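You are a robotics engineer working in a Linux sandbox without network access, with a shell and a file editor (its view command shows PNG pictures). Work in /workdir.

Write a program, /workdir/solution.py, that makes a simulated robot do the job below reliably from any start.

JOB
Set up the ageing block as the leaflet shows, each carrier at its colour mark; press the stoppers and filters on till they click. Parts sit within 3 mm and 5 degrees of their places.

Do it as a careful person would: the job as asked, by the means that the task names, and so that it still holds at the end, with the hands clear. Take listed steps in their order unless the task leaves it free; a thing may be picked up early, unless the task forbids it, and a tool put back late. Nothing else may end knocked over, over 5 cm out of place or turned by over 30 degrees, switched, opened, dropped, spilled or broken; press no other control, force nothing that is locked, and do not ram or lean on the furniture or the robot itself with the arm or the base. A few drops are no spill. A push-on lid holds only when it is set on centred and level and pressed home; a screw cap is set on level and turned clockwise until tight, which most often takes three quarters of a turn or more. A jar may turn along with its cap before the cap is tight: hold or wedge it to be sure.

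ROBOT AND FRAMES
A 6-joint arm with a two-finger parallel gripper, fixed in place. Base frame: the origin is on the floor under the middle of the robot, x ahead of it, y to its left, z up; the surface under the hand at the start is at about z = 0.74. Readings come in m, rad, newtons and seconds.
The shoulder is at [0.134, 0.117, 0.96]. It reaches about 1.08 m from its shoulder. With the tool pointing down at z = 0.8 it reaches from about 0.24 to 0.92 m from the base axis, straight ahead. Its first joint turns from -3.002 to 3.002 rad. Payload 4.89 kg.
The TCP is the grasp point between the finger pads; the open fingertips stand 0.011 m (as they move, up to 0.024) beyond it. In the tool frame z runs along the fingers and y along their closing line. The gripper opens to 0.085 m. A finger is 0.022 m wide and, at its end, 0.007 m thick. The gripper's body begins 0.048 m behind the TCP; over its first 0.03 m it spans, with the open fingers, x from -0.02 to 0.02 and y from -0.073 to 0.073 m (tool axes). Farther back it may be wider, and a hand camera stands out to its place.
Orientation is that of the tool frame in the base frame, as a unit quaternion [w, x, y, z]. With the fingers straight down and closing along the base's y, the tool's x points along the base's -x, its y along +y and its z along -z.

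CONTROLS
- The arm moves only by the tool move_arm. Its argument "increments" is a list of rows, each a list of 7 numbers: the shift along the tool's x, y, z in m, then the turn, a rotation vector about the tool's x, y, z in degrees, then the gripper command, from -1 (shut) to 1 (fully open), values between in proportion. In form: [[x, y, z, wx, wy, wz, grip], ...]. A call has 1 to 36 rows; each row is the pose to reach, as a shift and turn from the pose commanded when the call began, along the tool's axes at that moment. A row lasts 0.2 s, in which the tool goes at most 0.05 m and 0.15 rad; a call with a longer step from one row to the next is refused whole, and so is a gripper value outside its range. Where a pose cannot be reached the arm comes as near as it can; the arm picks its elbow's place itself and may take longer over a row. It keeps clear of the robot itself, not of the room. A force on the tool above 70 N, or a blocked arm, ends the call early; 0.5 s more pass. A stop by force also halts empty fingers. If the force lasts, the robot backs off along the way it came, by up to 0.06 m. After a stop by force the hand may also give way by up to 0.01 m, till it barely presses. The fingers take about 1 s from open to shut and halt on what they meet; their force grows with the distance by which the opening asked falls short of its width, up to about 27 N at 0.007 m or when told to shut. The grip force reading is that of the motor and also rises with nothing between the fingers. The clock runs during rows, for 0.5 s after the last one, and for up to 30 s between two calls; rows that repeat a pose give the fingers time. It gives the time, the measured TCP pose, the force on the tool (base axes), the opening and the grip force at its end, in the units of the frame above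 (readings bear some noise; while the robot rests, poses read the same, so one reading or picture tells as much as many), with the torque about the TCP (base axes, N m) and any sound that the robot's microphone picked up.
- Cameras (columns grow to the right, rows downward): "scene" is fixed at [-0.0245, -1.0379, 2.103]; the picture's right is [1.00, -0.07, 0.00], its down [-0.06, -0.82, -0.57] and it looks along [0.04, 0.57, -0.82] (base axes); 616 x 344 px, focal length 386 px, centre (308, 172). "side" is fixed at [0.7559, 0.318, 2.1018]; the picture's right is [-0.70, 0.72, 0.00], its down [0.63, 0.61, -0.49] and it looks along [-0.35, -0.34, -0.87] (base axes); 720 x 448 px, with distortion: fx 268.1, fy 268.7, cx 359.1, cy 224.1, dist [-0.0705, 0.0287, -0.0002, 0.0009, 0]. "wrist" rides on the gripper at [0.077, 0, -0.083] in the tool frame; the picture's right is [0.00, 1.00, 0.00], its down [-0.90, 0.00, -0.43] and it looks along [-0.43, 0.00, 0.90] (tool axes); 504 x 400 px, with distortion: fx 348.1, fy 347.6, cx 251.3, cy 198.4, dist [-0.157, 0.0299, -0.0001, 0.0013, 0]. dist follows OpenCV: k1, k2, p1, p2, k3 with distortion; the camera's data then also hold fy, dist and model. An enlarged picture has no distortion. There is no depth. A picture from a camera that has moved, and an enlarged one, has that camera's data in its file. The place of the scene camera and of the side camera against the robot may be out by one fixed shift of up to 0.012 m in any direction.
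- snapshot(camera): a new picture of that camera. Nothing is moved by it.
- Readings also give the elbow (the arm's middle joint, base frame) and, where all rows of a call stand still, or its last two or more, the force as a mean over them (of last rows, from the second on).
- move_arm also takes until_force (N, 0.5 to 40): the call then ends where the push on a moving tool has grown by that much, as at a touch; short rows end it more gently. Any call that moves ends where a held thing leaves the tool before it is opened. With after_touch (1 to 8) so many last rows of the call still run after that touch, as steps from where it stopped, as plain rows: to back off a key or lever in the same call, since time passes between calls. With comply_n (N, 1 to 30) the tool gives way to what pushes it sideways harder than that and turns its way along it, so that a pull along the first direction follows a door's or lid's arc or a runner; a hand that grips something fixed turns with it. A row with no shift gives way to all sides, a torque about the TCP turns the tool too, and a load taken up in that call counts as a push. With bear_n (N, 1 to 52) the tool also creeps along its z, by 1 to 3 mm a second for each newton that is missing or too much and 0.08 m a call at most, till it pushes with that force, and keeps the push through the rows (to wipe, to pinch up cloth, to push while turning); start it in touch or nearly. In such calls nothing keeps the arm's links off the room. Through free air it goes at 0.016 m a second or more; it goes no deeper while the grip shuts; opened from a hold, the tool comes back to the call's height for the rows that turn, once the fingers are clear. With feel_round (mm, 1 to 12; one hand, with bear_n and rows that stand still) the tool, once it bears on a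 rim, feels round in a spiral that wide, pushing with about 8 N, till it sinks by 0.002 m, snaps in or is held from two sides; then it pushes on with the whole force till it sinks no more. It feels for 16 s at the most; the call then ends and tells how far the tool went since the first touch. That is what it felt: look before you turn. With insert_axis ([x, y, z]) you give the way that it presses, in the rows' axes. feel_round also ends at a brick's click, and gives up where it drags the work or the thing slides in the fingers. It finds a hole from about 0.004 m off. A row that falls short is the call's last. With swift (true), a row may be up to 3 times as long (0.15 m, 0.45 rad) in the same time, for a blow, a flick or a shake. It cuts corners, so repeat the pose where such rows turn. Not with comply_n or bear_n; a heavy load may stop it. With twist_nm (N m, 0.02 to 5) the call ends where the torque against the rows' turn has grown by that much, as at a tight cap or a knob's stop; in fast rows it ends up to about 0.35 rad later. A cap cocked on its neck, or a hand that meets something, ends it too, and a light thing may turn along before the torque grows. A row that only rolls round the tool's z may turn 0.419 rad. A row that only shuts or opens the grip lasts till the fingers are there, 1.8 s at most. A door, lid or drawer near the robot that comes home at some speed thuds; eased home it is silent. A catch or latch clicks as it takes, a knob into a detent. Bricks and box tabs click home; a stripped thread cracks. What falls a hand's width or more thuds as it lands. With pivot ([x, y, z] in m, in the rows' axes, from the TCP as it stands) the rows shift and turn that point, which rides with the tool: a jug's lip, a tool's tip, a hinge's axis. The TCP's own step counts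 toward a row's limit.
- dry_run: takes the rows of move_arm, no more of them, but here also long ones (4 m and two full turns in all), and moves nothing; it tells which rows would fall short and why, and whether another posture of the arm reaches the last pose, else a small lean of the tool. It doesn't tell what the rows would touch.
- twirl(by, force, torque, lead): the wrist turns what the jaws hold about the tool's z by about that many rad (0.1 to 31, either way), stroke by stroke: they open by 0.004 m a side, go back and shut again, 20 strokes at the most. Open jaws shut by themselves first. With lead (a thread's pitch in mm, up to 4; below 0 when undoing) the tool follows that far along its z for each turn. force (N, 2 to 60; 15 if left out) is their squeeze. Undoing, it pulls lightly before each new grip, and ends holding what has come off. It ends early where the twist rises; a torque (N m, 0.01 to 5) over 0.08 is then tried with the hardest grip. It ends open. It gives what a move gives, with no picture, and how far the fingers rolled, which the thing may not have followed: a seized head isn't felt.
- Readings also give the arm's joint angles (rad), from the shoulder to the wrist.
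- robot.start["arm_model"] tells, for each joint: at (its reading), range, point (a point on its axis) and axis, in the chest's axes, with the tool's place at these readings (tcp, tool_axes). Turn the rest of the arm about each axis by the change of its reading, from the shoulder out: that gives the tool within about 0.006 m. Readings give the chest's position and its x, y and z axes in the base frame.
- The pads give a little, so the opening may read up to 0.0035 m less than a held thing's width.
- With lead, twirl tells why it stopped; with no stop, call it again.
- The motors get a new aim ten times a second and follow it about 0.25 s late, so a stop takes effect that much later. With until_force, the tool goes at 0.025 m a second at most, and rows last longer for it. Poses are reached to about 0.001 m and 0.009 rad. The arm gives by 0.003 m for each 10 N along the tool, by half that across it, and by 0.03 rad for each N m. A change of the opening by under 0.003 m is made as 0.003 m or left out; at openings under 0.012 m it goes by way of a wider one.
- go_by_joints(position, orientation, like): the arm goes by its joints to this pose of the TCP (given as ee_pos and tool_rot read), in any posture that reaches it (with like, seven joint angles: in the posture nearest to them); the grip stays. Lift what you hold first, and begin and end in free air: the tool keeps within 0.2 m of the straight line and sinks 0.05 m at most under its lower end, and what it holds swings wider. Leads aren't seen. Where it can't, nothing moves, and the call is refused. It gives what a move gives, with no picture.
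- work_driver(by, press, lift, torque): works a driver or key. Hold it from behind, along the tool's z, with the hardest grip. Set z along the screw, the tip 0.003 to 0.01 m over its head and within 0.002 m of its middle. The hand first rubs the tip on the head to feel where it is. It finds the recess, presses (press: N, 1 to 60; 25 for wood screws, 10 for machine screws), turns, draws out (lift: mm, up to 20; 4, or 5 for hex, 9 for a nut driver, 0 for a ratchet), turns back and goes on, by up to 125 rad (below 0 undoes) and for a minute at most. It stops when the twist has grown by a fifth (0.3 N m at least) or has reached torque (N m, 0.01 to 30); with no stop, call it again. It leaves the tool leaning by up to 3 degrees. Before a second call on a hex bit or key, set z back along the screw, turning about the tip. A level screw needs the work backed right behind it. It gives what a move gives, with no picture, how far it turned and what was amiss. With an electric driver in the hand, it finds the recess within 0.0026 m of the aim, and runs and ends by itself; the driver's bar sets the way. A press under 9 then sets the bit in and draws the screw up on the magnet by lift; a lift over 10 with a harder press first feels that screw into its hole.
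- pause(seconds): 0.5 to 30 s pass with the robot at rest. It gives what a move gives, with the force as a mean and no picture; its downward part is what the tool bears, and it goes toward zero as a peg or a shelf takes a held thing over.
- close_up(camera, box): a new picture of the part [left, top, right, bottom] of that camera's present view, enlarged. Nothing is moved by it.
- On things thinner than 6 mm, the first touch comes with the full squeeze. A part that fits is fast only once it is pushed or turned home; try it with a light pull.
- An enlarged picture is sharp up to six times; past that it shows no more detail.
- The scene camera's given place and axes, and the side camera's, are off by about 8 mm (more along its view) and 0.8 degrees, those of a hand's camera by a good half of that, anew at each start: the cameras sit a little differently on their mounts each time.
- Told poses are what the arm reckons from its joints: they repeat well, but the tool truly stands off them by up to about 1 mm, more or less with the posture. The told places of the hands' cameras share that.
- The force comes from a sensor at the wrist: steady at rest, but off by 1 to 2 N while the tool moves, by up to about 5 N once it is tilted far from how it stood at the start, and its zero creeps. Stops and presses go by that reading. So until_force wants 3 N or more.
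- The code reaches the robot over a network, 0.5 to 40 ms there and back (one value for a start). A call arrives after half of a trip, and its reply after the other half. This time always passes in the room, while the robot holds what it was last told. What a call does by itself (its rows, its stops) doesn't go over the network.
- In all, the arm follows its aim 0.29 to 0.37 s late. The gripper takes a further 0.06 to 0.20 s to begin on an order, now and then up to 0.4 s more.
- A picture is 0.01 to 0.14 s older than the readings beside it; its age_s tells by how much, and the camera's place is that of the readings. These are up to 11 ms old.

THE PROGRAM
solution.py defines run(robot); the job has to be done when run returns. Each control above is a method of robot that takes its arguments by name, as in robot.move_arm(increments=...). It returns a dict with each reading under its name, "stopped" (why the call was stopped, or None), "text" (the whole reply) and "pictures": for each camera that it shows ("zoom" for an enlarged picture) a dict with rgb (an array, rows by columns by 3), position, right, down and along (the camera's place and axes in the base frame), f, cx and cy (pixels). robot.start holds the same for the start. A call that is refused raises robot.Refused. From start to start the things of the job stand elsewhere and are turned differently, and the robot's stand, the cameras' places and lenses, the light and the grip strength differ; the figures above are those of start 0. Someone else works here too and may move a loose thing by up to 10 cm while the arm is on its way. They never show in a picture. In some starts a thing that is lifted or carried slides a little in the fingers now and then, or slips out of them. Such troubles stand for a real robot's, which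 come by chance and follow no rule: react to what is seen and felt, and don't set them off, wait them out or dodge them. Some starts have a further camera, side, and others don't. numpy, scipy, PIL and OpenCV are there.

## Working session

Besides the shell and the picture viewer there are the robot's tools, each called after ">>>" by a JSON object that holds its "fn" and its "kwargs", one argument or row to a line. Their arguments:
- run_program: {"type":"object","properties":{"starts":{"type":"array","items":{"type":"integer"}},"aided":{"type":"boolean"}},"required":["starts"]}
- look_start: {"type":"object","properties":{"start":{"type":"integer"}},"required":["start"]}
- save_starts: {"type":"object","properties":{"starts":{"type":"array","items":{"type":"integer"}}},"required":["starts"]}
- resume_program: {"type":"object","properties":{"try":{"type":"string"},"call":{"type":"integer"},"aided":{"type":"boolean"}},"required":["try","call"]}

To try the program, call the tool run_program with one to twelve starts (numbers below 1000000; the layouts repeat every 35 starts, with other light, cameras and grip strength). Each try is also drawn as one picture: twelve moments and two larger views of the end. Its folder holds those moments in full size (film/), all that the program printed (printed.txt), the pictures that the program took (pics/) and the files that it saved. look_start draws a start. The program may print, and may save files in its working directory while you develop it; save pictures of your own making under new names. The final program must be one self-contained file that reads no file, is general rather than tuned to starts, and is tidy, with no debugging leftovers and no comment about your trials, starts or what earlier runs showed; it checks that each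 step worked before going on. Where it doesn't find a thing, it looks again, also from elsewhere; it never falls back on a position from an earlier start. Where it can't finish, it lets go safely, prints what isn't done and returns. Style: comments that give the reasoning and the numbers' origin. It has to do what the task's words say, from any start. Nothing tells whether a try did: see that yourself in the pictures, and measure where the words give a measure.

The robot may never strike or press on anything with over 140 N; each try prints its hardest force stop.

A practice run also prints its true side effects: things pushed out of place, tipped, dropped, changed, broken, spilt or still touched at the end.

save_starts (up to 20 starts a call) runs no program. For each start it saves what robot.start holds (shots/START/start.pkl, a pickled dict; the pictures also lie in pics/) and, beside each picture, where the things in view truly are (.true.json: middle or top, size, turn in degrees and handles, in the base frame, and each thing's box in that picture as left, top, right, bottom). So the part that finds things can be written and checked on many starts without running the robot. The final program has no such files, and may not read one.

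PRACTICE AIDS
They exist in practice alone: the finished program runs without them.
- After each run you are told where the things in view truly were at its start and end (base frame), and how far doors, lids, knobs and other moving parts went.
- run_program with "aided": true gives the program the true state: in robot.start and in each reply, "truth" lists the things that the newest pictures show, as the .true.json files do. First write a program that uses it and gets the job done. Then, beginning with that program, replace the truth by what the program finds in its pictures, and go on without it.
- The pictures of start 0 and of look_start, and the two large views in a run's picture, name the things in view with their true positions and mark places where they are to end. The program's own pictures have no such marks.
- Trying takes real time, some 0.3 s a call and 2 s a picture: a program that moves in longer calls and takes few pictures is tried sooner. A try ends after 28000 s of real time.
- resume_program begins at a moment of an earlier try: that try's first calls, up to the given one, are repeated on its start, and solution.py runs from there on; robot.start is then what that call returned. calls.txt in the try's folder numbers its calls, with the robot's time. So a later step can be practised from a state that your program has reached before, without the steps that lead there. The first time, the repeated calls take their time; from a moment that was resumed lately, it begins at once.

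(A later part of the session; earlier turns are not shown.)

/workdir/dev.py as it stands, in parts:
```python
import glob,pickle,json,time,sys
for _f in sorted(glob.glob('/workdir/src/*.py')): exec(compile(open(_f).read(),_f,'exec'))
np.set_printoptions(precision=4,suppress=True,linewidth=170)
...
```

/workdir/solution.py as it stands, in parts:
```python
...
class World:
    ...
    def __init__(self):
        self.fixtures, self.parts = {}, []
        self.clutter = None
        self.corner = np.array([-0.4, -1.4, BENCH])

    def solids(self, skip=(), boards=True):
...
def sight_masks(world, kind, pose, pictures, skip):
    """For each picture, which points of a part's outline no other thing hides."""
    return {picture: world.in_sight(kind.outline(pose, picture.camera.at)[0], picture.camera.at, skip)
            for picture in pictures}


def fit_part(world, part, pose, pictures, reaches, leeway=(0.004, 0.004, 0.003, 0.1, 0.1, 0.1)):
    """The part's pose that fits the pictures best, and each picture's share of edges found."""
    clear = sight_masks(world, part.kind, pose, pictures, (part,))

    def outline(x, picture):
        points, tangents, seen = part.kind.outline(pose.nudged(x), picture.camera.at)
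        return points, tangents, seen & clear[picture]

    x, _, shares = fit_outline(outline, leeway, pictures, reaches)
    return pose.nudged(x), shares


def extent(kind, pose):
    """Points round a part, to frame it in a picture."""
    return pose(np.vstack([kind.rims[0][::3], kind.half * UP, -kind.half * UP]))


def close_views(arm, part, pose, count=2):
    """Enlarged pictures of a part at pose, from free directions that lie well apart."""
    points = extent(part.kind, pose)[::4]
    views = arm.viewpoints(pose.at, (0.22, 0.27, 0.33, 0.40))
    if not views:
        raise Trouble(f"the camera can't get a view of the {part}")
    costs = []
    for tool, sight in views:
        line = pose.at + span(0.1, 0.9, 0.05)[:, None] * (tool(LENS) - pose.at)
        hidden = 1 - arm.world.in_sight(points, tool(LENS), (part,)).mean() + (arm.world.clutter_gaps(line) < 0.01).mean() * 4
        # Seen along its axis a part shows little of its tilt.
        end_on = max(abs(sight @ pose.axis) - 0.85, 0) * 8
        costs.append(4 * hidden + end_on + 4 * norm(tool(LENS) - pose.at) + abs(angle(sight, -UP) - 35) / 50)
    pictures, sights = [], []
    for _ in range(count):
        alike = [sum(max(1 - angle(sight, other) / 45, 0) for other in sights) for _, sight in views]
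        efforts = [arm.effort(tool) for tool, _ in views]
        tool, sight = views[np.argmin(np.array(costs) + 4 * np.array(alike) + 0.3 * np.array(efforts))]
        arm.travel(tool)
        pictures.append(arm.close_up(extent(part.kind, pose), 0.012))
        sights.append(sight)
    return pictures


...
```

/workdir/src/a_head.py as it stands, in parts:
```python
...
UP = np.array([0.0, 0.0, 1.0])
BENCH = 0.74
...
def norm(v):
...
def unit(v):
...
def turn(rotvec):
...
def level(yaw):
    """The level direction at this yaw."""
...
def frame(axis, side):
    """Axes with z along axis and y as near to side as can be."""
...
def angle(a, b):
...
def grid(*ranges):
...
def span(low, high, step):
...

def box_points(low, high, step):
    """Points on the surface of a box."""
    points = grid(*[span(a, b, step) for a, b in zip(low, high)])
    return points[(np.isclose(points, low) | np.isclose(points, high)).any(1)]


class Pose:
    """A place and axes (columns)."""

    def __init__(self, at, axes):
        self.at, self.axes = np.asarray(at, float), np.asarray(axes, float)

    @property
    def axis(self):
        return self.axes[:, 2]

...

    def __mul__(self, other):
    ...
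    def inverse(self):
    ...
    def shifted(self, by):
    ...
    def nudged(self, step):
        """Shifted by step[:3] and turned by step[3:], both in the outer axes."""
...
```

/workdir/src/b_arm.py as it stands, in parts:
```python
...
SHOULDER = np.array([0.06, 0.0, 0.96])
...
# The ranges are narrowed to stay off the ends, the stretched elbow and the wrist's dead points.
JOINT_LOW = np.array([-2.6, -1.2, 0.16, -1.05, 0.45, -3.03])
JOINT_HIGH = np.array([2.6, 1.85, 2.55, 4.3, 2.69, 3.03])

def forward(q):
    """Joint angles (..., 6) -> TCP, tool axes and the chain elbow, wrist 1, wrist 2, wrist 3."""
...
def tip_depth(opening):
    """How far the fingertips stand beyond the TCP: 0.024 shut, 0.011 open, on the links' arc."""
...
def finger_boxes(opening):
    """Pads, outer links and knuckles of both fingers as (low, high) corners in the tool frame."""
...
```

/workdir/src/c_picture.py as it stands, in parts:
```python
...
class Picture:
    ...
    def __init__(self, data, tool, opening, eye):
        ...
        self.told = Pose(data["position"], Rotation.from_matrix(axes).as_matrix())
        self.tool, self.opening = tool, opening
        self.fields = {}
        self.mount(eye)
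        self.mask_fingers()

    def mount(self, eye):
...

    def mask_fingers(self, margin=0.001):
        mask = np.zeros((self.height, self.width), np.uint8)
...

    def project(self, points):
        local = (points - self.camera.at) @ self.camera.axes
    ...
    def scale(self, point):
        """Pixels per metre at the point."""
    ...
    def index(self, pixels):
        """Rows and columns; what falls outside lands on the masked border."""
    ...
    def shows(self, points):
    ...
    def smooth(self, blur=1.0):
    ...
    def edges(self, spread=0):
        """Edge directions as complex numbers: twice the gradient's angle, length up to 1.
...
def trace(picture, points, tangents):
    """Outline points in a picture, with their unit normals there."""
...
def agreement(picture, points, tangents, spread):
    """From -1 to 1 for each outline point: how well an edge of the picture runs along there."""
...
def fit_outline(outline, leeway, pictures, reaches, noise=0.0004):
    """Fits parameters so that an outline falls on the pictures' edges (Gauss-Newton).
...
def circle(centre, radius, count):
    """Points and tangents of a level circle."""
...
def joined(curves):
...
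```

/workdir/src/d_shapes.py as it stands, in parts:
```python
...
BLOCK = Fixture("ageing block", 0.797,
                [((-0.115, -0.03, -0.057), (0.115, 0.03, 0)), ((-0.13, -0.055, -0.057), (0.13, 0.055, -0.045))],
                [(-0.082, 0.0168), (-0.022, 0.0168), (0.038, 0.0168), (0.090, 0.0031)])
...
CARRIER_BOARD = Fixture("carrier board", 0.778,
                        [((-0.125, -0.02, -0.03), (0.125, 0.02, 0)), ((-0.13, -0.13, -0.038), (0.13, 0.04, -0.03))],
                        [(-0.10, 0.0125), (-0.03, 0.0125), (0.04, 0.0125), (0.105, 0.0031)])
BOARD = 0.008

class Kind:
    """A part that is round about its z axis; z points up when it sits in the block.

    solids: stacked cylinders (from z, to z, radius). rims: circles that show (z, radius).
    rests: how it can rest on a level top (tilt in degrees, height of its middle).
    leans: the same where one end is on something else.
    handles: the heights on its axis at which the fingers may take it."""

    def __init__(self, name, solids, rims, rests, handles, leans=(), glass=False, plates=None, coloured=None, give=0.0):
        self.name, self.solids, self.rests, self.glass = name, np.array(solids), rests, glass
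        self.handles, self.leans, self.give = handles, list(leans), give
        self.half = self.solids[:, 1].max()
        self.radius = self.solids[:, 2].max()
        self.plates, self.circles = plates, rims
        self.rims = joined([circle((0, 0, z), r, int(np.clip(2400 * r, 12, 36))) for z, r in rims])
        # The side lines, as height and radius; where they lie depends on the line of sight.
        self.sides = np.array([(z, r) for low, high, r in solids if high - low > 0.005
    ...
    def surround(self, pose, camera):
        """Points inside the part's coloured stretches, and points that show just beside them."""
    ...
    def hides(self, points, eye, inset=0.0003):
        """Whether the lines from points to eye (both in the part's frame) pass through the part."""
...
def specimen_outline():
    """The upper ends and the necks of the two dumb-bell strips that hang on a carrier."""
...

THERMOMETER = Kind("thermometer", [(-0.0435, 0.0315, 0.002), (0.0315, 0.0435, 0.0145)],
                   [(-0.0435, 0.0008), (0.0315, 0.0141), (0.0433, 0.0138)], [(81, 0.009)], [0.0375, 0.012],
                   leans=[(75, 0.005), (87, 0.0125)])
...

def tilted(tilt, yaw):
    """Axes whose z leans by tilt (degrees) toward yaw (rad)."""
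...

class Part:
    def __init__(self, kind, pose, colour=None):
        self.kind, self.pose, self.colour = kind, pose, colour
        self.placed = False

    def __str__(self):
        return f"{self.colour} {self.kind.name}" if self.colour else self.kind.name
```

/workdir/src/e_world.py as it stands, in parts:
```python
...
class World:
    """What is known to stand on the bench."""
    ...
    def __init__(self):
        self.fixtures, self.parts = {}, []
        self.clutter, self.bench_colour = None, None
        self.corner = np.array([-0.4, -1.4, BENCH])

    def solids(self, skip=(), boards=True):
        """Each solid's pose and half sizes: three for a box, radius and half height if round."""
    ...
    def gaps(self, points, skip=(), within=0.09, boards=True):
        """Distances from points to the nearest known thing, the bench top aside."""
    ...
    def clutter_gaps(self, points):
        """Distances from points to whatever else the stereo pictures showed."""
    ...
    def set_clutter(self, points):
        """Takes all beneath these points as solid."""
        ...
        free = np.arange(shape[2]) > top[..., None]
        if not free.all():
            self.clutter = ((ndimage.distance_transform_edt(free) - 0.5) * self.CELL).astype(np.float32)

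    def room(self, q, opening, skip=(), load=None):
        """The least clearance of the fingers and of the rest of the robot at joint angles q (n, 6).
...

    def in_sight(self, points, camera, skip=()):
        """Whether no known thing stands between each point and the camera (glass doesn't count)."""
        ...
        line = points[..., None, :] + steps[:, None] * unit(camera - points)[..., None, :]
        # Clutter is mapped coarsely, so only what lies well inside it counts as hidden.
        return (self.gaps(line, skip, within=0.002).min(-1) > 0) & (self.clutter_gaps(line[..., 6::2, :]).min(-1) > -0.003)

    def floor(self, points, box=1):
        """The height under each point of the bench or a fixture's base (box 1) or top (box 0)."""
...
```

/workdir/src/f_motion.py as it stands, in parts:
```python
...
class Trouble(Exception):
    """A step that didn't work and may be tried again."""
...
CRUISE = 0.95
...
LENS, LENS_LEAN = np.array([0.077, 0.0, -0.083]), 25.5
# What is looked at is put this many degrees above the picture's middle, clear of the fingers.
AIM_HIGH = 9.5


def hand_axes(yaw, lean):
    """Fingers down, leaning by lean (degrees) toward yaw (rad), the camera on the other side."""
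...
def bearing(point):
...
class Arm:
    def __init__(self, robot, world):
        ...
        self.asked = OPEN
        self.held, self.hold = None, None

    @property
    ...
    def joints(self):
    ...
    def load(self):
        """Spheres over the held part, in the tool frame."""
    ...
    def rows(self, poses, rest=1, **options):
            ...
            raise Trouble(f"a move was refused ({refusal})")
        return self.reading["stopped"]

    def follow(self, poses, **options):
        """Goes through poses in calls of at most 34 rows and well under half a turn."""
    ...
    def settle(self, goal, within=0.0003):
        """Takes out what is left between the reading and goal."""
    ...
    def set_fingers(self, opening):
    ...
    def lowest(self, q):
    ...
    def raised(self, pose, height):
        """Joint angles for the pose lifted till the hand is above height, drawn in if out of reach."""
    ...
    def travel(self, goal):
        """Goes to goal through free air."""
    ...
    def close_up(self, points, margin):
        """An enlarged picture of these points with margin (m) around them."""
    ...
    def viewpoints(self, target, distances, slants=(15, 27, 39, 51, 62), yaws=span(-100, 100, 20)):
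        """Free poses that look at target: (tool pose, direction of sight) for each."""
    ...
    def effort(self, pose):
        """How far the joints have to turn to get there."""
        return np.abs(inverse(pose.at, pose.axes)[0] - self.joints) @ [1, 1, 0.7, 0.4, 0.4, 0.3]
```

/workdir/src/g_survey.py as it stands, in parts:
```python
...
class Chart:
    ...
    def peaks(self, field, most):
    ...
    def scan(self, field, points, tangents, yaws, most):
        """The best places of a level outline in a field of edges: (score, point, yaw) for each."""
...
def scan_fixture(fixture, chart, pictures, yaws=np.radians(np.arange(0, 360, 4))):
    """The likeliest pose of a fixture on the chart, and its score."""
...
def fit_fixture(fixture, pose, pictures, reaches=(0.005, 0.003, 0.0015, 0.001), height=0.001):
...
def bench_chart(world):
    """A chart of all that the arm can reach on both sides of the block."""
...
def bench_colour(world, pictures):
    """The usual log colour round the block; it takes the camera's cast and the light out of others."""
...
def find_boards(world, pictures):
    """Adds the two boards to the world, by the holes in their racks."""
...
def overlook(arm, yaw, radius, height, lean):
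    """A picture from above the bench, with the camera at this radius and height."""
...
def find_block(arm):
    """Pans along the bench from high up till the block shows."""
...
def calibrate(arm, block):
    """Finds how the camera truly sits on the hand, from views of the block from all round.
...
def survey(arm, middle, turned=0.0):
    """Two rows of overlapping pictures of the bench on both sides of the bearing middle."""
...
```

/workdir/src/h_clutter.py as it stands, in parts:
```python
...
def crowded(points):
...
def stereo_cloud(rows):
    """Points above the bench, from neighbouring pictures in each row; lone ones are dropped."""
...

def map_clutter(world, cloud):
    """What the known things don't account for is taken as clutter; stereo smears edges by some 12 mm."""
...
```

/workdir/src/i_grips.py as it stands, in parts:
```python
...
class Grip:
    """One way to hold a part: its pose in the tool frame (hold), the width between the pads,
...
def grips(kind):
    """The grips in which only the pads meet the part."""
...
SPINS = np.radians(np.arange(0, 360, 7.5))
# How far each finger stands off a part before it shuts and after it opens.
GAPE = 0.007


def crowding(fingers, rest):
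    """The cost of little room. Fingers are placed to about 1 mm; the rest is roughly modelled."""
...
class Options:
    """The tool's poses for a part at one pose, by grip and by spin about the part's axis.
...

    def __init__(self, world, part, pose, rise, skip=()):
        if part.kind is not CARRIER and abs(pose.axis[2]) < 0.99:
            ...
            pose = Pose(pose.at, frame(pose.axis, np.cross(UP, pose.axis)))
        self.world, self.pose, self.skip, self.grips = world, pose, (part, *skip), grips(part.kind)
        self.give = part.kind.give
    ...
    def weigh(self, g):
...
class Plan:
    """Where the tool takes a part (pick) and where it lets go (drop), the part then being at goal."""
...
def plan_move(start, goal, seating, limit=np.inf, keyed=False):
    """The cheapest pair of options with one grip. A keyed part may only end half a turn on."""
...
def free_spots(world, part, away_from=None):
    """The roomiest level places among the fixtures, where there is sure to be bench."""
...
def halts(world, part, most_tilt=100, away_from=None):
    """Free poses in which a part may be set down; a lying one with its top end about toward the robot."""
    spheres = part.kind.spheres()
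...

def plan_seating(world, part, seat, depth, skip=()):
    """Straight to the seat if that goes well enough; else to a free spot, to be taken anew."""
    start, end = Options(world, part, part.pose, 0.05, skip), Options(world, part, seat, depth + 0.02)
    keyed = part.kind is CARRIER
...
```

```bash
cd /workdir && python3 - <<'EOF'
def sub(p,*pairs):
    s=open(p).read()
    for a,b in pairs:
        assert s.count(a)==1,(p,a,s.count(a))
        s=s.replace(a,b)
    open(p,'w').write(s)
open('/workdir/edit.py','w').write('''def sub(p,*pairs):
    p='/workdir/src/'+p if '/' not in p else p
    s=open(p).read()
    for a,b in pairs:
        assert s.count(a)==1,(p,a,s.count(a))
        s=s.replace(a,b)
    open(p,'w').write(s)
def between(p,a,b,new):
    p='/workdir/src/'+p if '/' not in p else p
    s=open(p).read(); i=s.index(a); j=s.index(b,i) if b else len(s)
    open(p,'w').write(s[:i]+new+s[j:])
''')
from edit import *
between('a_head.py','def box_points','class Pose','''def best_of(found):
    """Of (score, thing) pairs, the one with the highest score."""
    return max(found, key=lambda pair: pair[0])


''')
sub('b_arm.py',('0.45, -3.03]','0.45, -2.92]'),('2.69, 3.03]','2.69, 2.92]'))
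between('c_picture.py','    def mask_fingers','    def project','''    def cover(self, corners):
        """Leaves out what lies behind the convex thing with these corners."""
        mask = np.zeros(self.open.shape, np.uint8)
        cv2.fillConvexPoly(mask, cv2.convexHull(np.clip(self.project(corners), -9999, 9999).astype(np.int32)), 1)
        self.open &= mask == 0

''')
sub('c_picture.py',('''        self.mask_fingers()
''','''        self.open = np.pad(np.ones((self.height - 4, self.width - 4), bool), 2)
        for low, high in finger_boxes(opening):
            self.cover(tool(grid(*zip(low - 0.001, high + 0.001))))
'''),('''        self.tool, self.opening = tool, opening
''',''))
between('d_shapes.py','class Kind','        self.half =','''class Kind:
    """A part that is round about its z axis; z points up when it sits in the block.

    solids: stacked cylinders (from z, to z, radius). rims: circles that show (z, radius).
    rests: how it can rest on a level top (tilt in degrees, height of its middle).
    leans: the same where one end is on something else.
    handles: the heights on its axis at which the fingers may take it, the best first.
    seat: how high its middle sits over the block's top. sink: how far it slides in to get there.
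    sure: the least score of match() in close views that shows it to be there.
    give: how much narrower it gets in the grip."""

    def __init__(self, name, solids, rims, rests, handles, seat, sink, sure,
                 leans=(), plates=None, coloured=None, give=0.0, glass=False, clicks=False):
        self.name, self.solids, self.rests, self.leans, self.handles = name, np.array(solids), rests, list(leans), handles
        self.seat, self.sink, self.sure, self.give, self.glass, self.clicks = seat, sink, sure, give, glass, clicks
''')
between('d_shapes.py','THERMOMETER = Kind','def tilted','''THERMOMETER = Kind("thermometer", solids=[(-0.0435, 0.0315, 0.002), (0.0315, 0.0435, 0.0145)],
                   rims=[(-0.0435, 0.0008), (0.0315, 0.0141), (0.0433, 0.0138)],
                   rests=[(81, 0.009)], leans=[(75, 0.005), (87, 0.0125)], handles=[0.0375, 0.012],
                   seat=-0.001, sink=0.045, sure=0.36)
TUBE = Kind("tube", solids=[(-0.055, 0.055, 0.016)],
            rims=[(-0.0545, 0.0156), (0.046, 0.0161), (0.051, 0.0161), (0.0552, 0.016)],
            rests=[(0, 0.055), (90, 0.016)], leans=[(40, 0.052), (52, 0.046), (64, 0.038), (77, 0.028)],
            handles=[0.040, 0.022, 0.0, -0.022, -0.040], seat=0.010, sink=0.045, sure=0.68, glass=True)
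CARRIER = Kind("carrier", solids=[(-0.075, -0.072, 0.012), (-0.072, 0.075, 0.004)],
               rims=[(-0.072, 0.012), (0.047, 0.004), (0.061, 0.004), (0.0753, 0.003)],
               rests=[(0, 0.075), (93, 0.009)], handles=[0.060, 0.045], seat=0.034, sink=0.107, sure=0.62,
               plates=specimen_outline(), coloured=[(-0.035, 0.003, 0.009), (0.047, 0.061, 0.004)])
STOPPER = Kind("stopper", solids=[(-0.014, 0.0, 0.0128), (0.0, 0.014, 0.018)],
               rims=[(-0.014, 0.0046), (-0.0118, 0.0126), (0.0, 0.018), (0.014, 0.018), (0.014, 0.0046)],
               rests=[(0, 0.014), (70, 0.016), (90, 0.018), (180, 0.014)], handles=[0.007],
               seat=0.066, sink=0.057, sure=0.72, give=0.005, clicks=True)
FILTER = Kind("filter", solids=[(-0.012, 0.002, 0.008), (0.002, 0.012, 0.012)],
              rims=[(-0.012, 0.0045), (-0.012, 0.0079), (0.0022, 0.0119), (0.0118, 0.0118), (0.0126, 0.0096)],
              rests=[(0, 0.012), (74, 0.011), (90, 0.012), (180, 0.012)], handles=[0.007],
              seat=0.109, sink=0.013, sure=0.9, clicks=True)


''')
between('d_shapes.py','class Part',None,'''class Part:
    """A loose part; its pose is None while it is held or lost."""

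    def __init__(self, kind, pose=None):
        self.kind, self.pose = kind, pose
        self.hue, self.placed = None, False

    def __str__(self):
        return self.kind.name


class Socket:
    """A hole in the block, the hue of its mark and the parts that sit there, by kind."""

    def __init__(self, name, x):
        self.name, self.x = name, x
        self.hue, self.parts = None, {}

    def seat(self, block, kind):
        return Pose(block([self.x, 0, kind.seat]), block.axes)
''')
sub('e_world.py',("self.clutter, self.bench_colour = None, None","self.cloud, self.clutter, self.bench_colour = None, None, None"),
('''    def solids(self''','''    def move_block(self, pose):
        """What sits in the block goes along with it."""
        step = pose * self.fixtures.get(BLOCK, pose).inverse()
        self.fixtures[BLOCK] = pose
        for part in self.parts:
            if part.placed:
                part.pose = step * part.pose

    def solids(self'''),
("def in_sight(self, points, camera, skip=()):","def in_sight(self, points, camera, skip=(), clutter=True):"),
('''        # Clutter is mapped coarsely, so only what lies well inside it counts as hidden.
        return (self.gaps(line, skip, within=0.002).min(-1) > 0) & (self.clutter_gaps(line[..., 6::2, :]).min(-1) > -0.003)
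''','''        clear = self.gaps(line, skip, within=0.002).min(-1) > 0
        # Clutter is mapped coarsely, so only what lies well inside it counts as hidden.
        return clear & (self.clutter_gaps(line[..., 6::2, :]).min(-1) > -0.003) if clutter else clear
'''),
('''        if not free.all():
''','''        self.clutter = None
        if not free.all():
'''))
between('h_clutter.py','def map_clutter',None,'''def map_clutter(world, keep=True):
    """What the known things don't account for is taken as clutter; stereo smears edges by some 12 mm.

    With keep, their points are dropped for good, so that they leave no ghosts when they move."""
    rest = world.cloud[world.gaps(world.cloud, within=0.02) > 0.014]
    world.set_clutter(crowded(rest))
    if keep:
        world.cloud = rest
''')
sub('f_motion.py',("        self.held, self.hold = None, None\n","        self.held, self.hold, self.grip = None, None, None\n        self.clicked = False\n"),
('''        return self.reading["stopped"]

    def follow''','''        self.clicked |= any(word in str(self.reading.get("heard")) for word in ("snap", "click"))
        return self.reading["stopped"]

    def follow'''))
sub('i_grips.py',("def __init__(self, world, part, pose, rise, skip=()):","def __init__(self, world, part, pose, rise, skip=(), only=None):"),
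("(part, *skip), grips(part.kind)","(part, *skip), [only] if only else grips(part.kind)"),
("def plan_seating(world, part, seat, depth, skip=()):","def plan_seating(world, part, seat, skip=()):"),
("Options(world, part, part.pose, 0.05, skip), Options(world, part, seat, depth + 0.02)","Options(world, part, part.pose, 0.05, skip), Options(world, part, seat, part.kind.sink + HOVER)"),
("GAPE = 0.007\n","GAPE = 0.007\n# How high a held part waits over its hole; from there the camera sees the hole past it.\nHOVER = 0.025\n"))
EOF
cat > src/j_find.py <<'EOF'


# ---------------------------------------------------------------- making out a part

# How much colour counts beside the edges in a match.
COLOUR_WEIGHT = 0.6


def sight_masks(world, part, pose, pictures):
    """For each picture, which points of a part's outline no other thing hides.

    A part that is still sought is itself among the clutter, which then doesn't count."""
    return {picture: world.in_sight(part.kind.outline(pose, picture.camera.at)[0], picture.camera.at, (part,),
                                    clutter=part.pose is not None) for picture in pictures}


def fit_part(world, part, pose, pictures, reaches=(0.003, 0.002, 0.001, 0.0006),
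             leeway=(0.004, 0.004, 0.003, 0.1, 0.1, 0.1)):
    """The part's pose that fits the pictures best, and each picture's share of edges found."""
    clear = sight_masks(world, part, pose, pictures)

    def outline(x, picture):
        points, tangents, seen = part.kind.outline(pose.nudged(x), picture.camera.at)
        return points, tangents, seen & clear[picture]

    x, _, shares = fit_outline(outline, leeway, pictures, reaches)
    return pose.nudged(x), shares


def tint(kind, colour):
    """From 0 to 1: how much a log colour, less that of the bench, looks like this kind of part."""
    def ramp(value, low, high):
        return np.clip((value - low) / (high - low), 0, 1)

    red, green, blue = np.moveaxis(colour, -1, 0)
    if kind is TUBE:
        # The glass is faintly teal.
        return (ramp(green - 0.6 * red - 0.4 * blue, 0.01, 0.06)
                * ramp(green - blue, -0.06, -0.01) * ramp(blue - red, -0.15, -0.05))
    if kind is FILTER:
        # Yellow.
        return ramp(np.minimum(red, green + 0.1) - blue, 0.1, 0.5)
    if kind is STOPPER:
        # Cream: light, and only a little yellow.
        return ramp(red + 2 * np.clip(red - blue, -0.1, 0.12), 0.1, 0.5) * ramp(red - blue, 0.5, 0.3)
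    # A carrier has any strong colour, the steel thermometer none.
    return ramp(np.ptp(colour, axis=-1), 0.15, 0.5) * (kind is CARRIER)


def standing_out(world, kind, pose, picture, shifts=np.zeros((1, 3))):
    """For each shift of the pose, how much more of the kind's colour shows inside it than beside it."""
    if kind not in picture.fields:
        picture.fields[kind] = tint(kind, np.log(picture.smooth() + 8) - world.bench_colour) * picture.open
    inner, outer = (picture.fields[kind][picture.index(picture.project(points + shifts[:, None]))].mean(1)
                    for points in kind.surround(pose, picture.camera.at))
    return inner - outer


def hue(world, pictures, points, skip=()):
    """The direction in which the colour at these points departs from grey."""
    colours = np.vstack([picture.colours(points[world.in_sight(points, picture.camera.at, skip, clutter=False)])
                         for picture in pictures])
    colours = np.log(colours + 8) - world.bench_colour
    colours -= colours.mean(1, keepdims=True)
    return unit((colours * norm(colours)[:, None]).sum(0))


def match(world, part, pose, pictures):
    """From 0 to about 1.2: how well the pictures' edges and colours follow the part at this pose."""
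    total, count, whole = 0.0, 0, 1
    for picture, clear in sight_masks(world, part, pose, pictures).items():
        points, tangents, seen = part.kind.outline(pose, picture.camera.at)
        whole = max(whole, seen.sum())
        seen = seen & clear & picture.shows(points)
        spread = round(max(0.0004 * picture.scale(pose.at), 0.7), 1)
        total, count = total + agreement(picture, points[seen], tangents[seen], spread).sum(), count + seen.sum()
    colour = np.mean([standing_out(world, part.kind, pose, picture) for picture in pictures])
    # A few points in sight prove nothing.
    return total / max(count, 0.6 * whole) + COLOUR_WEIGHT * colour


def stances(kind, place, floor, lying):
    """Poses in which a part may stand (or lie) with its axis over the place, each with shifts to try."""
    square = grid(span(-0.018, 0.018, 0.002), span(-0.018, 0.018, 0.002), (0.0,))
    for tilt, height in kind.rests + kind.leans:
        at = place + (floor + height) * UP
        if tilt % 180 == 0 and not lying:
            for yaw in np.radians(np.arange(0, 180, 15)) if kind is CARRIER else (0.0,):
                yield Pose(at, tilted(tilt, yaw)), square
        elif tilt % 180 and lying:
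            # A thermometer is spotted by its dial, a tube or a carrier anywhere along its length.
            mark, along = (kind.handles[0], 0.012) if kind is THERMOMETER else (0, max(0.8 * kind.half, 0.012))
            shifts = grid(span(-along, along, 0.003) - mark, span(-0.01, 0.01, 0.0025))
            for yaw in np.radians(np.arange(0, 360, 6 if kind.half > 0.02 else 15)):
                yield Pose(at, tilted(tilt, yaw)), shifts @ np.array([level(yaw), level(yaw + np.pi / 2)])


def rough_match(world, kind, pose, shifts, pictures):
    """The best of these shifts of the pose, by widened edges: (score, pose)."""
    total = np.zeros(len(shifts))
    for picture in pictures:
        points, tangents, seen = kind.outline(pose, picture.camera.at)
        points, tangents = points[seen][::2], tangents[seen][::2]
        _, normals = trace(picture, points, tangents)
        field = picture.edges(round(max(0.0012 * picture.scale(pose.at), 1.2)))
        along = ((normals[:, 0] - 1j * normals[:, 1]) ** 2).astype(np.complex64)
        total += (field[picture.index(picture.project(points + shifts[:, None]))] @ along).real / len(points)
        total += COLOUR_WEIGHT * standing_out(world, kind, pose, picture, shifts)
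    return total.max() / len(pictures), pose.shifted(shifts[total.argmax()])


def search_place(world, part, place, pictures):
    """The pose that suits a part best at this place: (match, pose)."""
    kind, found = part.kind, [(0.0, None)]
    for lying, floor in itertools.product((False, True), world.floors(place)):
        middle = place + (floor + (0.014 if lying else kind.half)) * UP
        ends = middle + np.outer((-1, 0, 1), 0 * UP if lying else kind.half * UP)
        merits = [(picture.shows(ends) & world.in_sight(ends + 0.01 * UP, picture.camera.at, (part,), False)).sum()
                  - norm(picture.camera.at - middle) for picture in pictures]
        views = [pictures[k] for k in np.argsort(merits)[::-1][:4] if merits[k] > 0]
        if not views:
            continue
        rough = [rough_match(world, kind, pose, shifts, views[:3]) for pose, shifts in stances(kind, place, floor, lying)]
        tried = []
        for _, pose in sorted(rough, key=lambda pair: -pair[0]):
            if len(tried) < 3 and all(angle(pose.axis, other) > 25 for other in tried):
                tried.append(pose.axis)
                pose, _ = fit_part(world, part, pose, views, (0.003, 0.002, 0.001))
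                if not world.taken(part, pose):
                    found.append((match(world, part, pose, views), pose))
    return best_of(found)


def polish(world, part, pose, pictures):
    """Fits from several starts close by, since one rim is easily taken for the next: (match, pose)."""
    best = -1.0, pose
    steps = [Pose(0.004 * way @ pose.axes, np.eye(3)) for way in (0 * UP, pose.axis, -pose.axis, UP, -UP)]
    if part.kind is TUBE:
        # Only its band tells a tube's ends apart.
        steps.insert(1, Pose(np.zeros(3), turn([np.pi, 0, 0])))
    for step in steps:
        fitted, _ = fit_part(world, part, best[1] * step, pictures)
        best = best_of([best, (match(world, part, fitted, pictures), fitted)])
    return best


def place_of(kind, pose):
    """The place on the bench by which a part is sought: its middle, or a thermometer's dial."""
    return pose(kind.handles[0] * UP * (kind is THERMOMETER)) * (1, 1, 0)


def extent(kind, pose):
    """Points round a part, to frame it in a picture."""
    return pose(np.vstack([kind.rims[0][::3], kind.half * UP, -kind.half * UP]))


def apart(kind, one, other):
    """How far a part's ends are from each other at two poses."""
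    ends = np.outer((-1, 1), kind.half * UP)
    return norm(one(ends) - other(ends)).max()


def close_views(arm, part, pose, avoid=()):
    """Two enlarged pictures of a part at pose, from free directions that lie well apart.

    The directions in avoid (a list, which grows) have been tried already."""
    points = extent(part.kind, pose)[::4]
    views = arm.viewpoints(pose.at, (0.22, 0.27, 0.33, 0.40))
    if not views:
        raise Trouble(f"the camera can't get a view of the {part}")
    costs = []
    for tool, sight in views:
        line = pose.at + span(0.1, 0.9, 0.05)[:, None] * (tool(LENS) - pose.at)
        hidden = (1 - arm.world.in_sight(points, tool(LENS), (part,)).mean()
                  + 4 * (arm.world.clutter_gaps(line) < 0.01).mean())
        # Seen along its axis a part shows little of its tilt.
        end_on = max(abs(sight @ pose.axis) - 0.85, 0)
        stale = sum(max(1 - angle(sight, other) / 25, 0) for other in avoid)
        costs.append(4 * hidden + 8 * end_on + stale + 4 * norm(tool(LENS) - pose.at) + abs(angle(sight, -UP) - 35) / 50)
    pictures, sights = [], []
    for _ in range(2):
        alike = [sum(max(1 - angle(sight, other) / 45, 0) for other in sights) for _, sight in views]
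        efforts = [arm.effort(tool) for tool, _ in views]
        tool, sight = views[np.argmin(np.array(costs) + 4 * np.array(alike) + 0.3 * np.array(efforts))]
        arm.travel(tool)
        pictures.append(arm.close_up(extent(part.kind, pose), 0.015))
        sights.append(sight)
    return pictures, sights


def inspect(arm, part):
    """Looks closely at where a part is thought to be. Its pose is then measured, or None."""
    world, kind, tried = arm.world, part.kind, []
    for _ in range(3):
        pose = part.pose
        pictures, sights = close_views(arm, part, pose, tried)
        tried += sights
        other = search_place(world, part, place_of(kind, pose), pictures)[1]
        score, part.pose = best_of([polish(world, part, start, pictures) for start in (pose, other) if start])
        note("inspect", part, score, part.pose.at, angle(part.pose.axis, UP), apart(kind, pose, part.pose))
        if score < 0.7 * kind.sure or world.taken(part, part.pose):
            break
        # A doubtful match, or a part that was partly out of the picture, gets another look.
        if score > kind.sure and apart(kind, pose, part.pose) < 0.015:
            if kind is CARRIER:
                part.hue = hue(world, pictures, part.pose(kind.inner), (part,))
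            return True
    part.pose = None
    return False


# ---------------------------------------------------------------- finding the parts

def round_places(kind, chart, pictures, most):
    """Places where the pictures' edges form the rims on top of a standing stopper or filter."""
    rims = joined([circle((0, 0, 0), radius, 32) for _, radius in kind.circles[-2:]])
    found = [hit for floor in (BENCH, BENCH + BOARD)
             for hit in chart.scan(chart.edges(pictures, floor + 2 * kind.half), *rims, (0.0,), most)]
    return [at for _, at, _ in sorted(found, key=lambda hit: -hit[0])[:most]]


def raised_places(world, chart, most):
    """Small things that stand up to 0.035 m high in the stereo points and are not known yet."""
    cloud = world.cloud[world.gaps(world.cloud, within=0.01) > 0.005]
    cells = np.round(chart.cells(cloud)).astype(int)
    inside = ((cells >= 0) & (cells < chart.shape)).all(1)
    low = cloud[:, 2] < world.floor(cloud) + 0.035
    maps = np.zeros((2, *chart.shape), np.float32)
    maps[(low[inside].astype(int), *cells[inside].T)] = 1
    size = 0.012 / chart.cell
    spots = cv2.GaussianBlur(maps[1], (0, 0), 0.6 * size) - cv2.GaussianBlur(maps[1] + 2 * maps[0], (0, 0), 2 * size)
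    return chart.points(0, chart.peaks(spots, most))


def tinted_places(world, kind, chart, pictures, most):
    """Spots of the kind's colour."""
    colour, shown = chart.colours(pictures, BENCH + (0.045 if kind is CARRIER else 0.02))
    likeness = tint(kind, colour - world.bench_colour) * shown
    size = min(kind.radius, 0.014) / chart.cell
    spots = cv2.GaussianBlur(likeness, (0, 0), 0.6 * size) - cv2.GaussianBlur(likeness, (0, 0), 2 * size)
    return chart.points(0, chart.peaks(spots - 0.03, most))


def likely_places(world, kind, pictures, most):
    """Sets of places worth a search for this kind of part, the likeliest first."""
    chart = bench_chart(world)
    if kind is CARRIER and CARRIER_BOARD in world.fixtures:
        yield [world.fixtures[CARRIER_BOARD]((x, 0, 0)) * (1, 1, 0) for x in CARRIER_BOARD.holes[:3, 0]]
    if kind in (STOPPER, FILTER):
        yield round_places(kind, chart, pictures, most // 2)
    if kind is not THERMOMETER:
        yield tinted_places(world, kind, chart, pictures, most)
    yield raised_places(world, chart, most)


def seek(arm, kind, pictures, most):
    """Searches the survey's pictures for the lost parts of a kind, and checks each find from close by."""
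    world, doubtful, tried = arm.world, [], []
    lost = [part for part in world.parts if part.kind is kind and part.pose is None and part is not arm.held]

    def check(pose):
        if lost and not world.taken(lost[0], pose) and all(apart(kind, pose, other) > 0.02 for other in tried):
            tried.append(pose)
            lost[0].pose = pose
            map_clutter(world, keep=False)
            try:
                if inspect(arm, lost[0]):
                    lost.pop(0)
            except Trouble:
                lost[0].pose = None
            map_clutter(world)

    for places in likely_places(world, kind, pictures, most) if lost else ():
        for place in places:
            score, pose = search_place(world, lost[0], place, pictures)
            # From afar a standing carrier scores lower, but its rack's holes come first.
            if score > kind.sure * (0.6 if kind is CARRIER else 1.1):
                note("candidate", kind.name, score, pose.at)
                check(pose)
            elif score > 0.5 * kind.sure:
                doubtful.append((score, pose))
            if not lost:
                return
    for score, pose in sorted(doubtful, key=lambda pair: -pair[0])[:most]:
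        if lost: note("doubtful", kind.name, score, pose.at)
        check(pose)


def look_round(arm, thorough=0):
    """Surveys the bench anew and finds what is lost; each step of thorough looks from elsewhere and at more."""
    world = arm.world
    rows = survey(arm, bearing(world.fixtures[BLOCK].at), (0, 16, -16)[thorough % 3])
    pictures = rows[0] + rows[1]
    block, _ = scan_fixture(BLOCK, bench_chart(world), pictures, np.radians(np.arange(0, 360, 3)))
    block, shares = fit_fixture(BLOCK, block, pictures)
    # The close views of the calibration are better, unless the block has been moved since.
    if shares.max() > 0.5 and norm(block(BLOCK.points) - world.fixtures[BLOCK](BLOCK.points)).max() > 0.003:
        world.move_block(block)
    world.bench_colour = bench_colour(world, pictures)
    find_boards(world, pictures)
    world.cloud = stereo_cloud(rows)
    for part in world.parts:
        if part.pose is not None and not part.placed:
            views = [picture for picture in pictures if picture.shows(extent(part.kind, part.pose)).mean() > 0.8]
            if views and match(world, part, part.pose, views) < 0.5 * part.kind.sure:
                note("gone", part, match(world, part, part.pose, views))
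                part.pose = None
    map_clutter(world)
    # The plainest kinds come first; each find makes the search for the rest easier.
    for kind in (CARRIER, FILTER, STOPPER, TUBE, THERMOMETER):
        seek(arm, kind, pictures, 10 + 8 * thorough)
    return pictures
EOF
python3 - <<'EOF'
import sys; sys.path.insert(0,'/workdir')
from edit import *
sub('e_world.py',('''    def floor(self''','''    def taken(self, part, pose):
        """Whether the part at this pose would run through another one."""
        others = World()
        others.parts = [other for other in self.parts if other is not part and not other.placed]
        return others.gaps(pose(part.kind.spheres()[:, :3])).min() < 0.001

    def floors(self, place):
        """The heights on which something at this place may rest."""
        low = float(self.floor(place))
        return sorted({low, max(low, float(self.floor(place, 0)))})

    def floor(self'''))
EOF
cat > src/k_hands.py <<'EOF'


# ---------------------------------------------------------------- taking and setting down

# A push (N) that tells a touch from the 1 to 2 N by which the reading is off in motion.
TOUCH = 4.0
# Rows this long (m) take the tool along at 7.5 mm/s; a stop takes 0.35 s, and so comes some 9 N late.
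CREEP = 0.0015


def holding(arm):
    """Whether the fingers still stand as wide as the part; the pads give by up to 0.0035 m."""
    return arm.held is not None and abs(arm.opening - (arm.grip.width - arm.held.kind.give - 0.001)) < 0.004 + arm.held.kind.give


def take(arm, part, plan, rise):
    """Grips a part as planned and lifts it by rise."""
    world, kind = arm.world, part.kind
    arm.set_fingers(plan.grip.width + 2 * GAPE)
    above = plan.pick.shifted(0.05 * UP)
    arm.travel(above)
    # It may have been moved while the arm was on its way.
    picture = arm.close_up(extent(kind, part.pose), 0.008)
    pose, shares = fit_part(world, part, part.pose, [picture], (0.002, 0.001), (0.001, 0.001, 0.0003, 0, 0, 0.01))
    note("hover", part, shares, apart(kind, pose, part.pose), picture.shows(extent(kind, pose)).mean(), picture=picture)
    if picture.shows(extent(kind, pose)).mean() > 0.3 and (shares[0] < 0.3 or apart(kind, pose, part.pose) > 0.004):
        raise Trouble(f"the {part} is no longer where it was")
    arm.line(plan.pick, until_force=TOUCH)
    if norm(arm.pose.at - plan.pick.at) > 0.003:
        note("blocked", arm.pose.at - plan.pick.at, arm.reading["stopped"])
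        arm.line(above)
        raise Trouble(f"the fingers met something on the way to the {part}")
    arm.set_fingers(0)
    # The pads centre the part and square it up, which leaves only its spin to be taken over.
    seen = arm.pose.inverse() * part.pose
    arm.held, arm.grip = part, plan.grip
    arm.hold = Pose(seen.at - (seen(kind.handles[0] * UP * 0) - plan.grip.hold.at) * (0, 1, 0), frame(plan.grip.hold.axis, seen.axes[:, 1]))
    note("grip", part, arm.opening, plan.grip.width, plan.grip.lean, arm.force)
    if not holding(arm):
        arm.held = None
        arm.set_fingers(plan.grip.width + 2 * GAPE)
        arm.line(above)
        raise Trouble(f"the fingers didn't get hold of the {part}")
    part.pose = None
    if arm.line(arm.pose.shifted(rise * UP), until_force=15) or not holding(arm):
        raise Trouble(f"the {part} didn't come up ({arm.reading['stopped']})")


def release(arm):
    """Opens the fingers a little and draws them up and off the part."""
    part = arm.held
    part.pose = arm.pose * arm.hold
    arm.held = None
    arm.set_fingers(max(arm.grip.width, arm.opening) + 2 * GAPE)
    arm.line(arm.pose.shifted(0.05 * UP), step=0.01)
    return part


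def sight_held(arm):
    """Measures how the part sits between the pads; it may have slid or swung. Returns by how much."""
    kind, tool, hold = arm.held.kind, arm.pose, arm.hold
    picture = arm.close_up(extent(kind, tool * hold), 0.01)
    # The steps are taken across the part in the pads' plane, along the closing line and along the part.
    axes = frame(hold.axis, np.array([0, 1.0, 0]))
    squash = min(arm.opening / (arm.grip.width - 0.0005), 1) if kind.give else 1
    handle = hold.inverse()(tip_depth(arm.opening) * UP - 0.008 * UP)[2] * UP

    def moved(x):
        pivot = Pose(hold(handle), hold.axes).nudged(np.concatenate([axes @ x[:3], axes @ x[3:]]))
        return Pose(pivot(-handle), pivot.axes)

    def fit(start):
        def outline(x, _):
            points, tangents, seen = kind.outline(moved(start + x), tool.inverse()(picture.camera.at))
            return tool(points * (1, squash, 1)), tangents @ tool.axes.T, seen

        x, _, shares = fit_outline(outline, (0.003, 0.0015, 0.003, 0.01, 0.1, 0.3), [picture], (0.003, 0.002, 0.001, 0.0005))
        return shares[0] - 3 * norm((start + x)[:3]), start + x

    share, x = fit(np.zeros(6))
    first = share, x
    for across, along, pitch in grid((-0.005, 0, 0.005), (-0.005, 0, 0.005, -0.01), (-0.2, 0, 0.2)):
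        other = fit(np.array([across, 0, along, 0, pitch, 0]))
        if other[0] > share + 0.03:
            share, x = other
    arm.hold = moved(x)
    note("held", arm.held, share, x[:3] * 1000, np.degrees(x[3:]), "first", first[0], picture=picture, curves=[kind.outline(tool * arm.hold, picture.camera.at)])
    if share < 0.35:
        arm.hold = hold
        raise Trouble(f"the {arm.held} can't be made out in the fingers")
    return apart(kind, hold, arm.hold)


def placing(arm, goal, rise, keyed=False):
    """The best pose of the tool that brings the held part to goal: (cost, pose)."""
    options = Options(arm.world, arm.held, goal, rise, only=Grip(arm.hold, arm.grip.width, 0.0))
    options.weigh(0)
    costs = options.cost[0] + 0.5 * np.abs(options.q[0] - arm.joints) @ EFFORT
    costs[keyed & (np.abs(np.sin(SPINS)) > 0.01)] = np.inf
    return costs.min(), options.tool(0, costs.argmin())


def lower(arm, goal, beyond, force=TOUCH):
    """Goes down to goal and up to beyond past it, creeping near it, till the part is borne."""
    above = goal.shifted(0.005 * UP)
    if arm.pose.at[2] > above.at[2] and arm.line(above, step=0.004, until_force=force):
        return True
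    return bool(arm.line(goal.shifted(-beyond * UP), step=CREEP, until_force=force))


def set_down(arm, tool):
    """Sets the held part down, the tool being at this pose when it rests."""
    arm.travel(tool.shifted(0.05 * UP))
    lower(arm, tool, 0.012)
    note("set down", arm.held, (arm.pose.at - tool.at) * 1000, arm.reading["stopped"])
    return release(arm)


def put_aside(arm):
    """Gets rid of the held part at a free place, in any way that it can rest there."""
    world, part = arm.world, arm.held
    cost, tool = min([placing(arm, halt, 0.05) for halt in halts(world, part, 180)] + [(np.inf, None)],
                     key=lambda pair: pair[0])
    if not np.isfinite(cost):
        # No pose suits, so it is lowered as it hangs, till it touches.
        spot = free_spots(world, part)[0]
        spheres = arm.load()
        low = (arm.pose(spheres[:, :3])[:, 2] - spheres[:, 3]).min()
        middle = (arm.pose * arm.hold).at
        tool = arm.pose.shifted(spot - (middle[0], middle[1], min(low, arm.lowest(arm.joints[None])[0])))
    return set_down(arm, tool)


# ---------------------------------------------------------------- seating

def sight_target(arm, socket):
    """Where the camera now sees the mouth that the held part has to enter, and where it is to end.

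    Held part and mouth are seen from the same place, so the arm's and the camera's errors drop out."""
    world, kind, block = arm.world, arm.held.kind, arm.world.fixtures[BLOCK]
    seat = socket.seat(block, kind)
    carrier = socket.parts.get(CARRIER)
    if carrier:
        picture = arm.close_up(carrier.pose(np.outer((0.03, CARRIER.half), UP)), 0.02)
    else:
        picture = arm.close_up(block(grid(np.clip(socket.x + np.array([-0.06, 0.06]), -0.115, 0.115), (-0.03, 0.03), (0,))), 0.008)
    for low, high, radius in () if kind.glass else kind.solids:
        picture.cover((arm.pose * arm.hold)(np.vstack([circle((0, 0, z), radius + 0.0005, 16)[0] for z in (low, high)])))
    if carrier:
        pose, shares = fit_part(world, carrier, carrier.pose, [picture], (0.002, 0.001, 0.0005),
                                (0.001, 0.001, 0.0003, 0.003, 0.003, 0.01))
        shift = pose(CARRIER.half * UP) - carrier.pose(CARRIER.half * UP)
        mouth = pose(CARRIER.half * UP)
        curves = [CARRIER.outline(pose, picture.camera.at)]
    else:
        pose, shares = fit_fixture(BLOCK, block, [picture], (0.002, 0.001, 0.0005), height=0.0003)
        shift = socket.seat(pose, kind).at - seat.at
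        mouth = shift + (socket.parts[TUBE].pose(TUBE.half * UP) if TUBE in socket.parts else seat.at)
        curves = [BLOCK.outline(pose)]
    note("target", shares, shift * 1000, (mouth - seat.at)[:2] * 1000, picture=picture, curves=curves)
    if shares[0] < 0.35 or norm(shift) > 0.004:
        return None
    return np.array([*mouth[:2], seat.at[2] + kind.sink]), seat.at + shift * (1, 1, 0)


def insert(arm, tool, mouth, end, feel):
    """Slides the held part in at mouth and down to end, places of its middle. Tells whether it is home."""
    kind = arm.held.kind

    def with_part_at(at):
        return Pose(at - tool.axes @ arm.hold.at, tool.axes)

    def left():
        return (arm.pose * arm.hold).at[2] - end[2]

    over = with_part_at(mouth + 0.004 * UP)
    arm.clicked = False
    if arm.line(over, step=0.005, until_force=TOUCH):
        return False
    arm.settle(over)
    # Once it is 0.01 m in, it is guided, and may drift over to the bore's middle.
    inside = with_part_at(mouth - min(0.01, kind.sink / 2) * UP)
    if arm.line(inside, step=CREEP, until_force=TOUCH + 2) and not arm.clicked:
        note("rim", left(), arm.force)
        if not feel:
            return False
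        arm.rows([arm.pose], rest=3, bear_n=8, feel_round=4, insert_axis=[float(v) for v in -UP @ arm.pose.axes])
        note("felt", left(), arm.reading["text"][:400])
        if left() > kind.sink - 0.004:
            return False
        end = np.array([*(arm.pose * arm.hold).at[:2], end[2]])
    home = with_part_at(end)
    for force in (TOUCH + 2, 10, 15) + (22, 30) * kind.clicks:
        stopped = lower(arm, home, 0.002 + 0.0003 * force + 0.006, force)
        note("push", force, left() * 1000, arm.force, arm.opening, arm.clicked, stopped)
        if arm.clicked if kind.clicks else left() < 0.003:
            return left() < 0.004
    return False


def seat_held(arm, socket):
    """Brings the held part into its socket and lets go of it there."""
    world, part, kind = arm.world, arm.held, arm.held.kind
    misses = 0
    for _ in range(8):
        seat = socket.seat(world.fixtures[BLOCK], kind)
        cost, tool = placing(arm, seat, kind.sink + HOVER, kind is CARRIER)
        if not np.isfinite(cost):
            raise Trouble(f"the {part} can't be seated as it is held")
        arm.travel(tool.shifted((kind.sink + HOVER) * UP))
        if sight_held(arm) > 0.006:
            continue
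        target = sight_target(arm, socket)
        if target is None:
            refind_block(arm)
            continue
        cost, tool = placing(arm, seat, kind.sink + HOVER, kind is CARRIER)
        if not np.isfinite(cost) or angle(tool.axes[:, 1], arm.pose.axes[:, 1]) > 25:
            continue
        if insert(arm, tool, *target, feel=misses > 0):
            return release(arm)
        if not holding(arm):
            raise Trouble(f"the {part} slipped out of the fingers")
        misses += 1
        rise = seat.at[2] + kind.sink + HOVER - (arm.pose * arm.hold).at[2]
        if arm.line(arm.pose.shifted(rise * UP), until_force=15) or misses > 2:
            break
    raise Trouble(f"the {part} doesn't go home")


def refind_block(arm):
    """Finds the block anew after it has been moved."""
    block = find_block(arm)
    pictures = []
    for side in (-1, 1):
        overlook(arm, bearing(block.at) + side * 0.15, min(norm(block.at[:2] - SHOULDER[:2]) - 0.15, 0.66), 1.22, 7)
        pictures.append(arm.close_up(block(BLOCK.points), 0.02))
    block, shares = fit_fixture(BLOCK, block, pictures)
    note("block", block.at, shares)
    if shares.max() > 0.5:
        arm.world.move_block(block)


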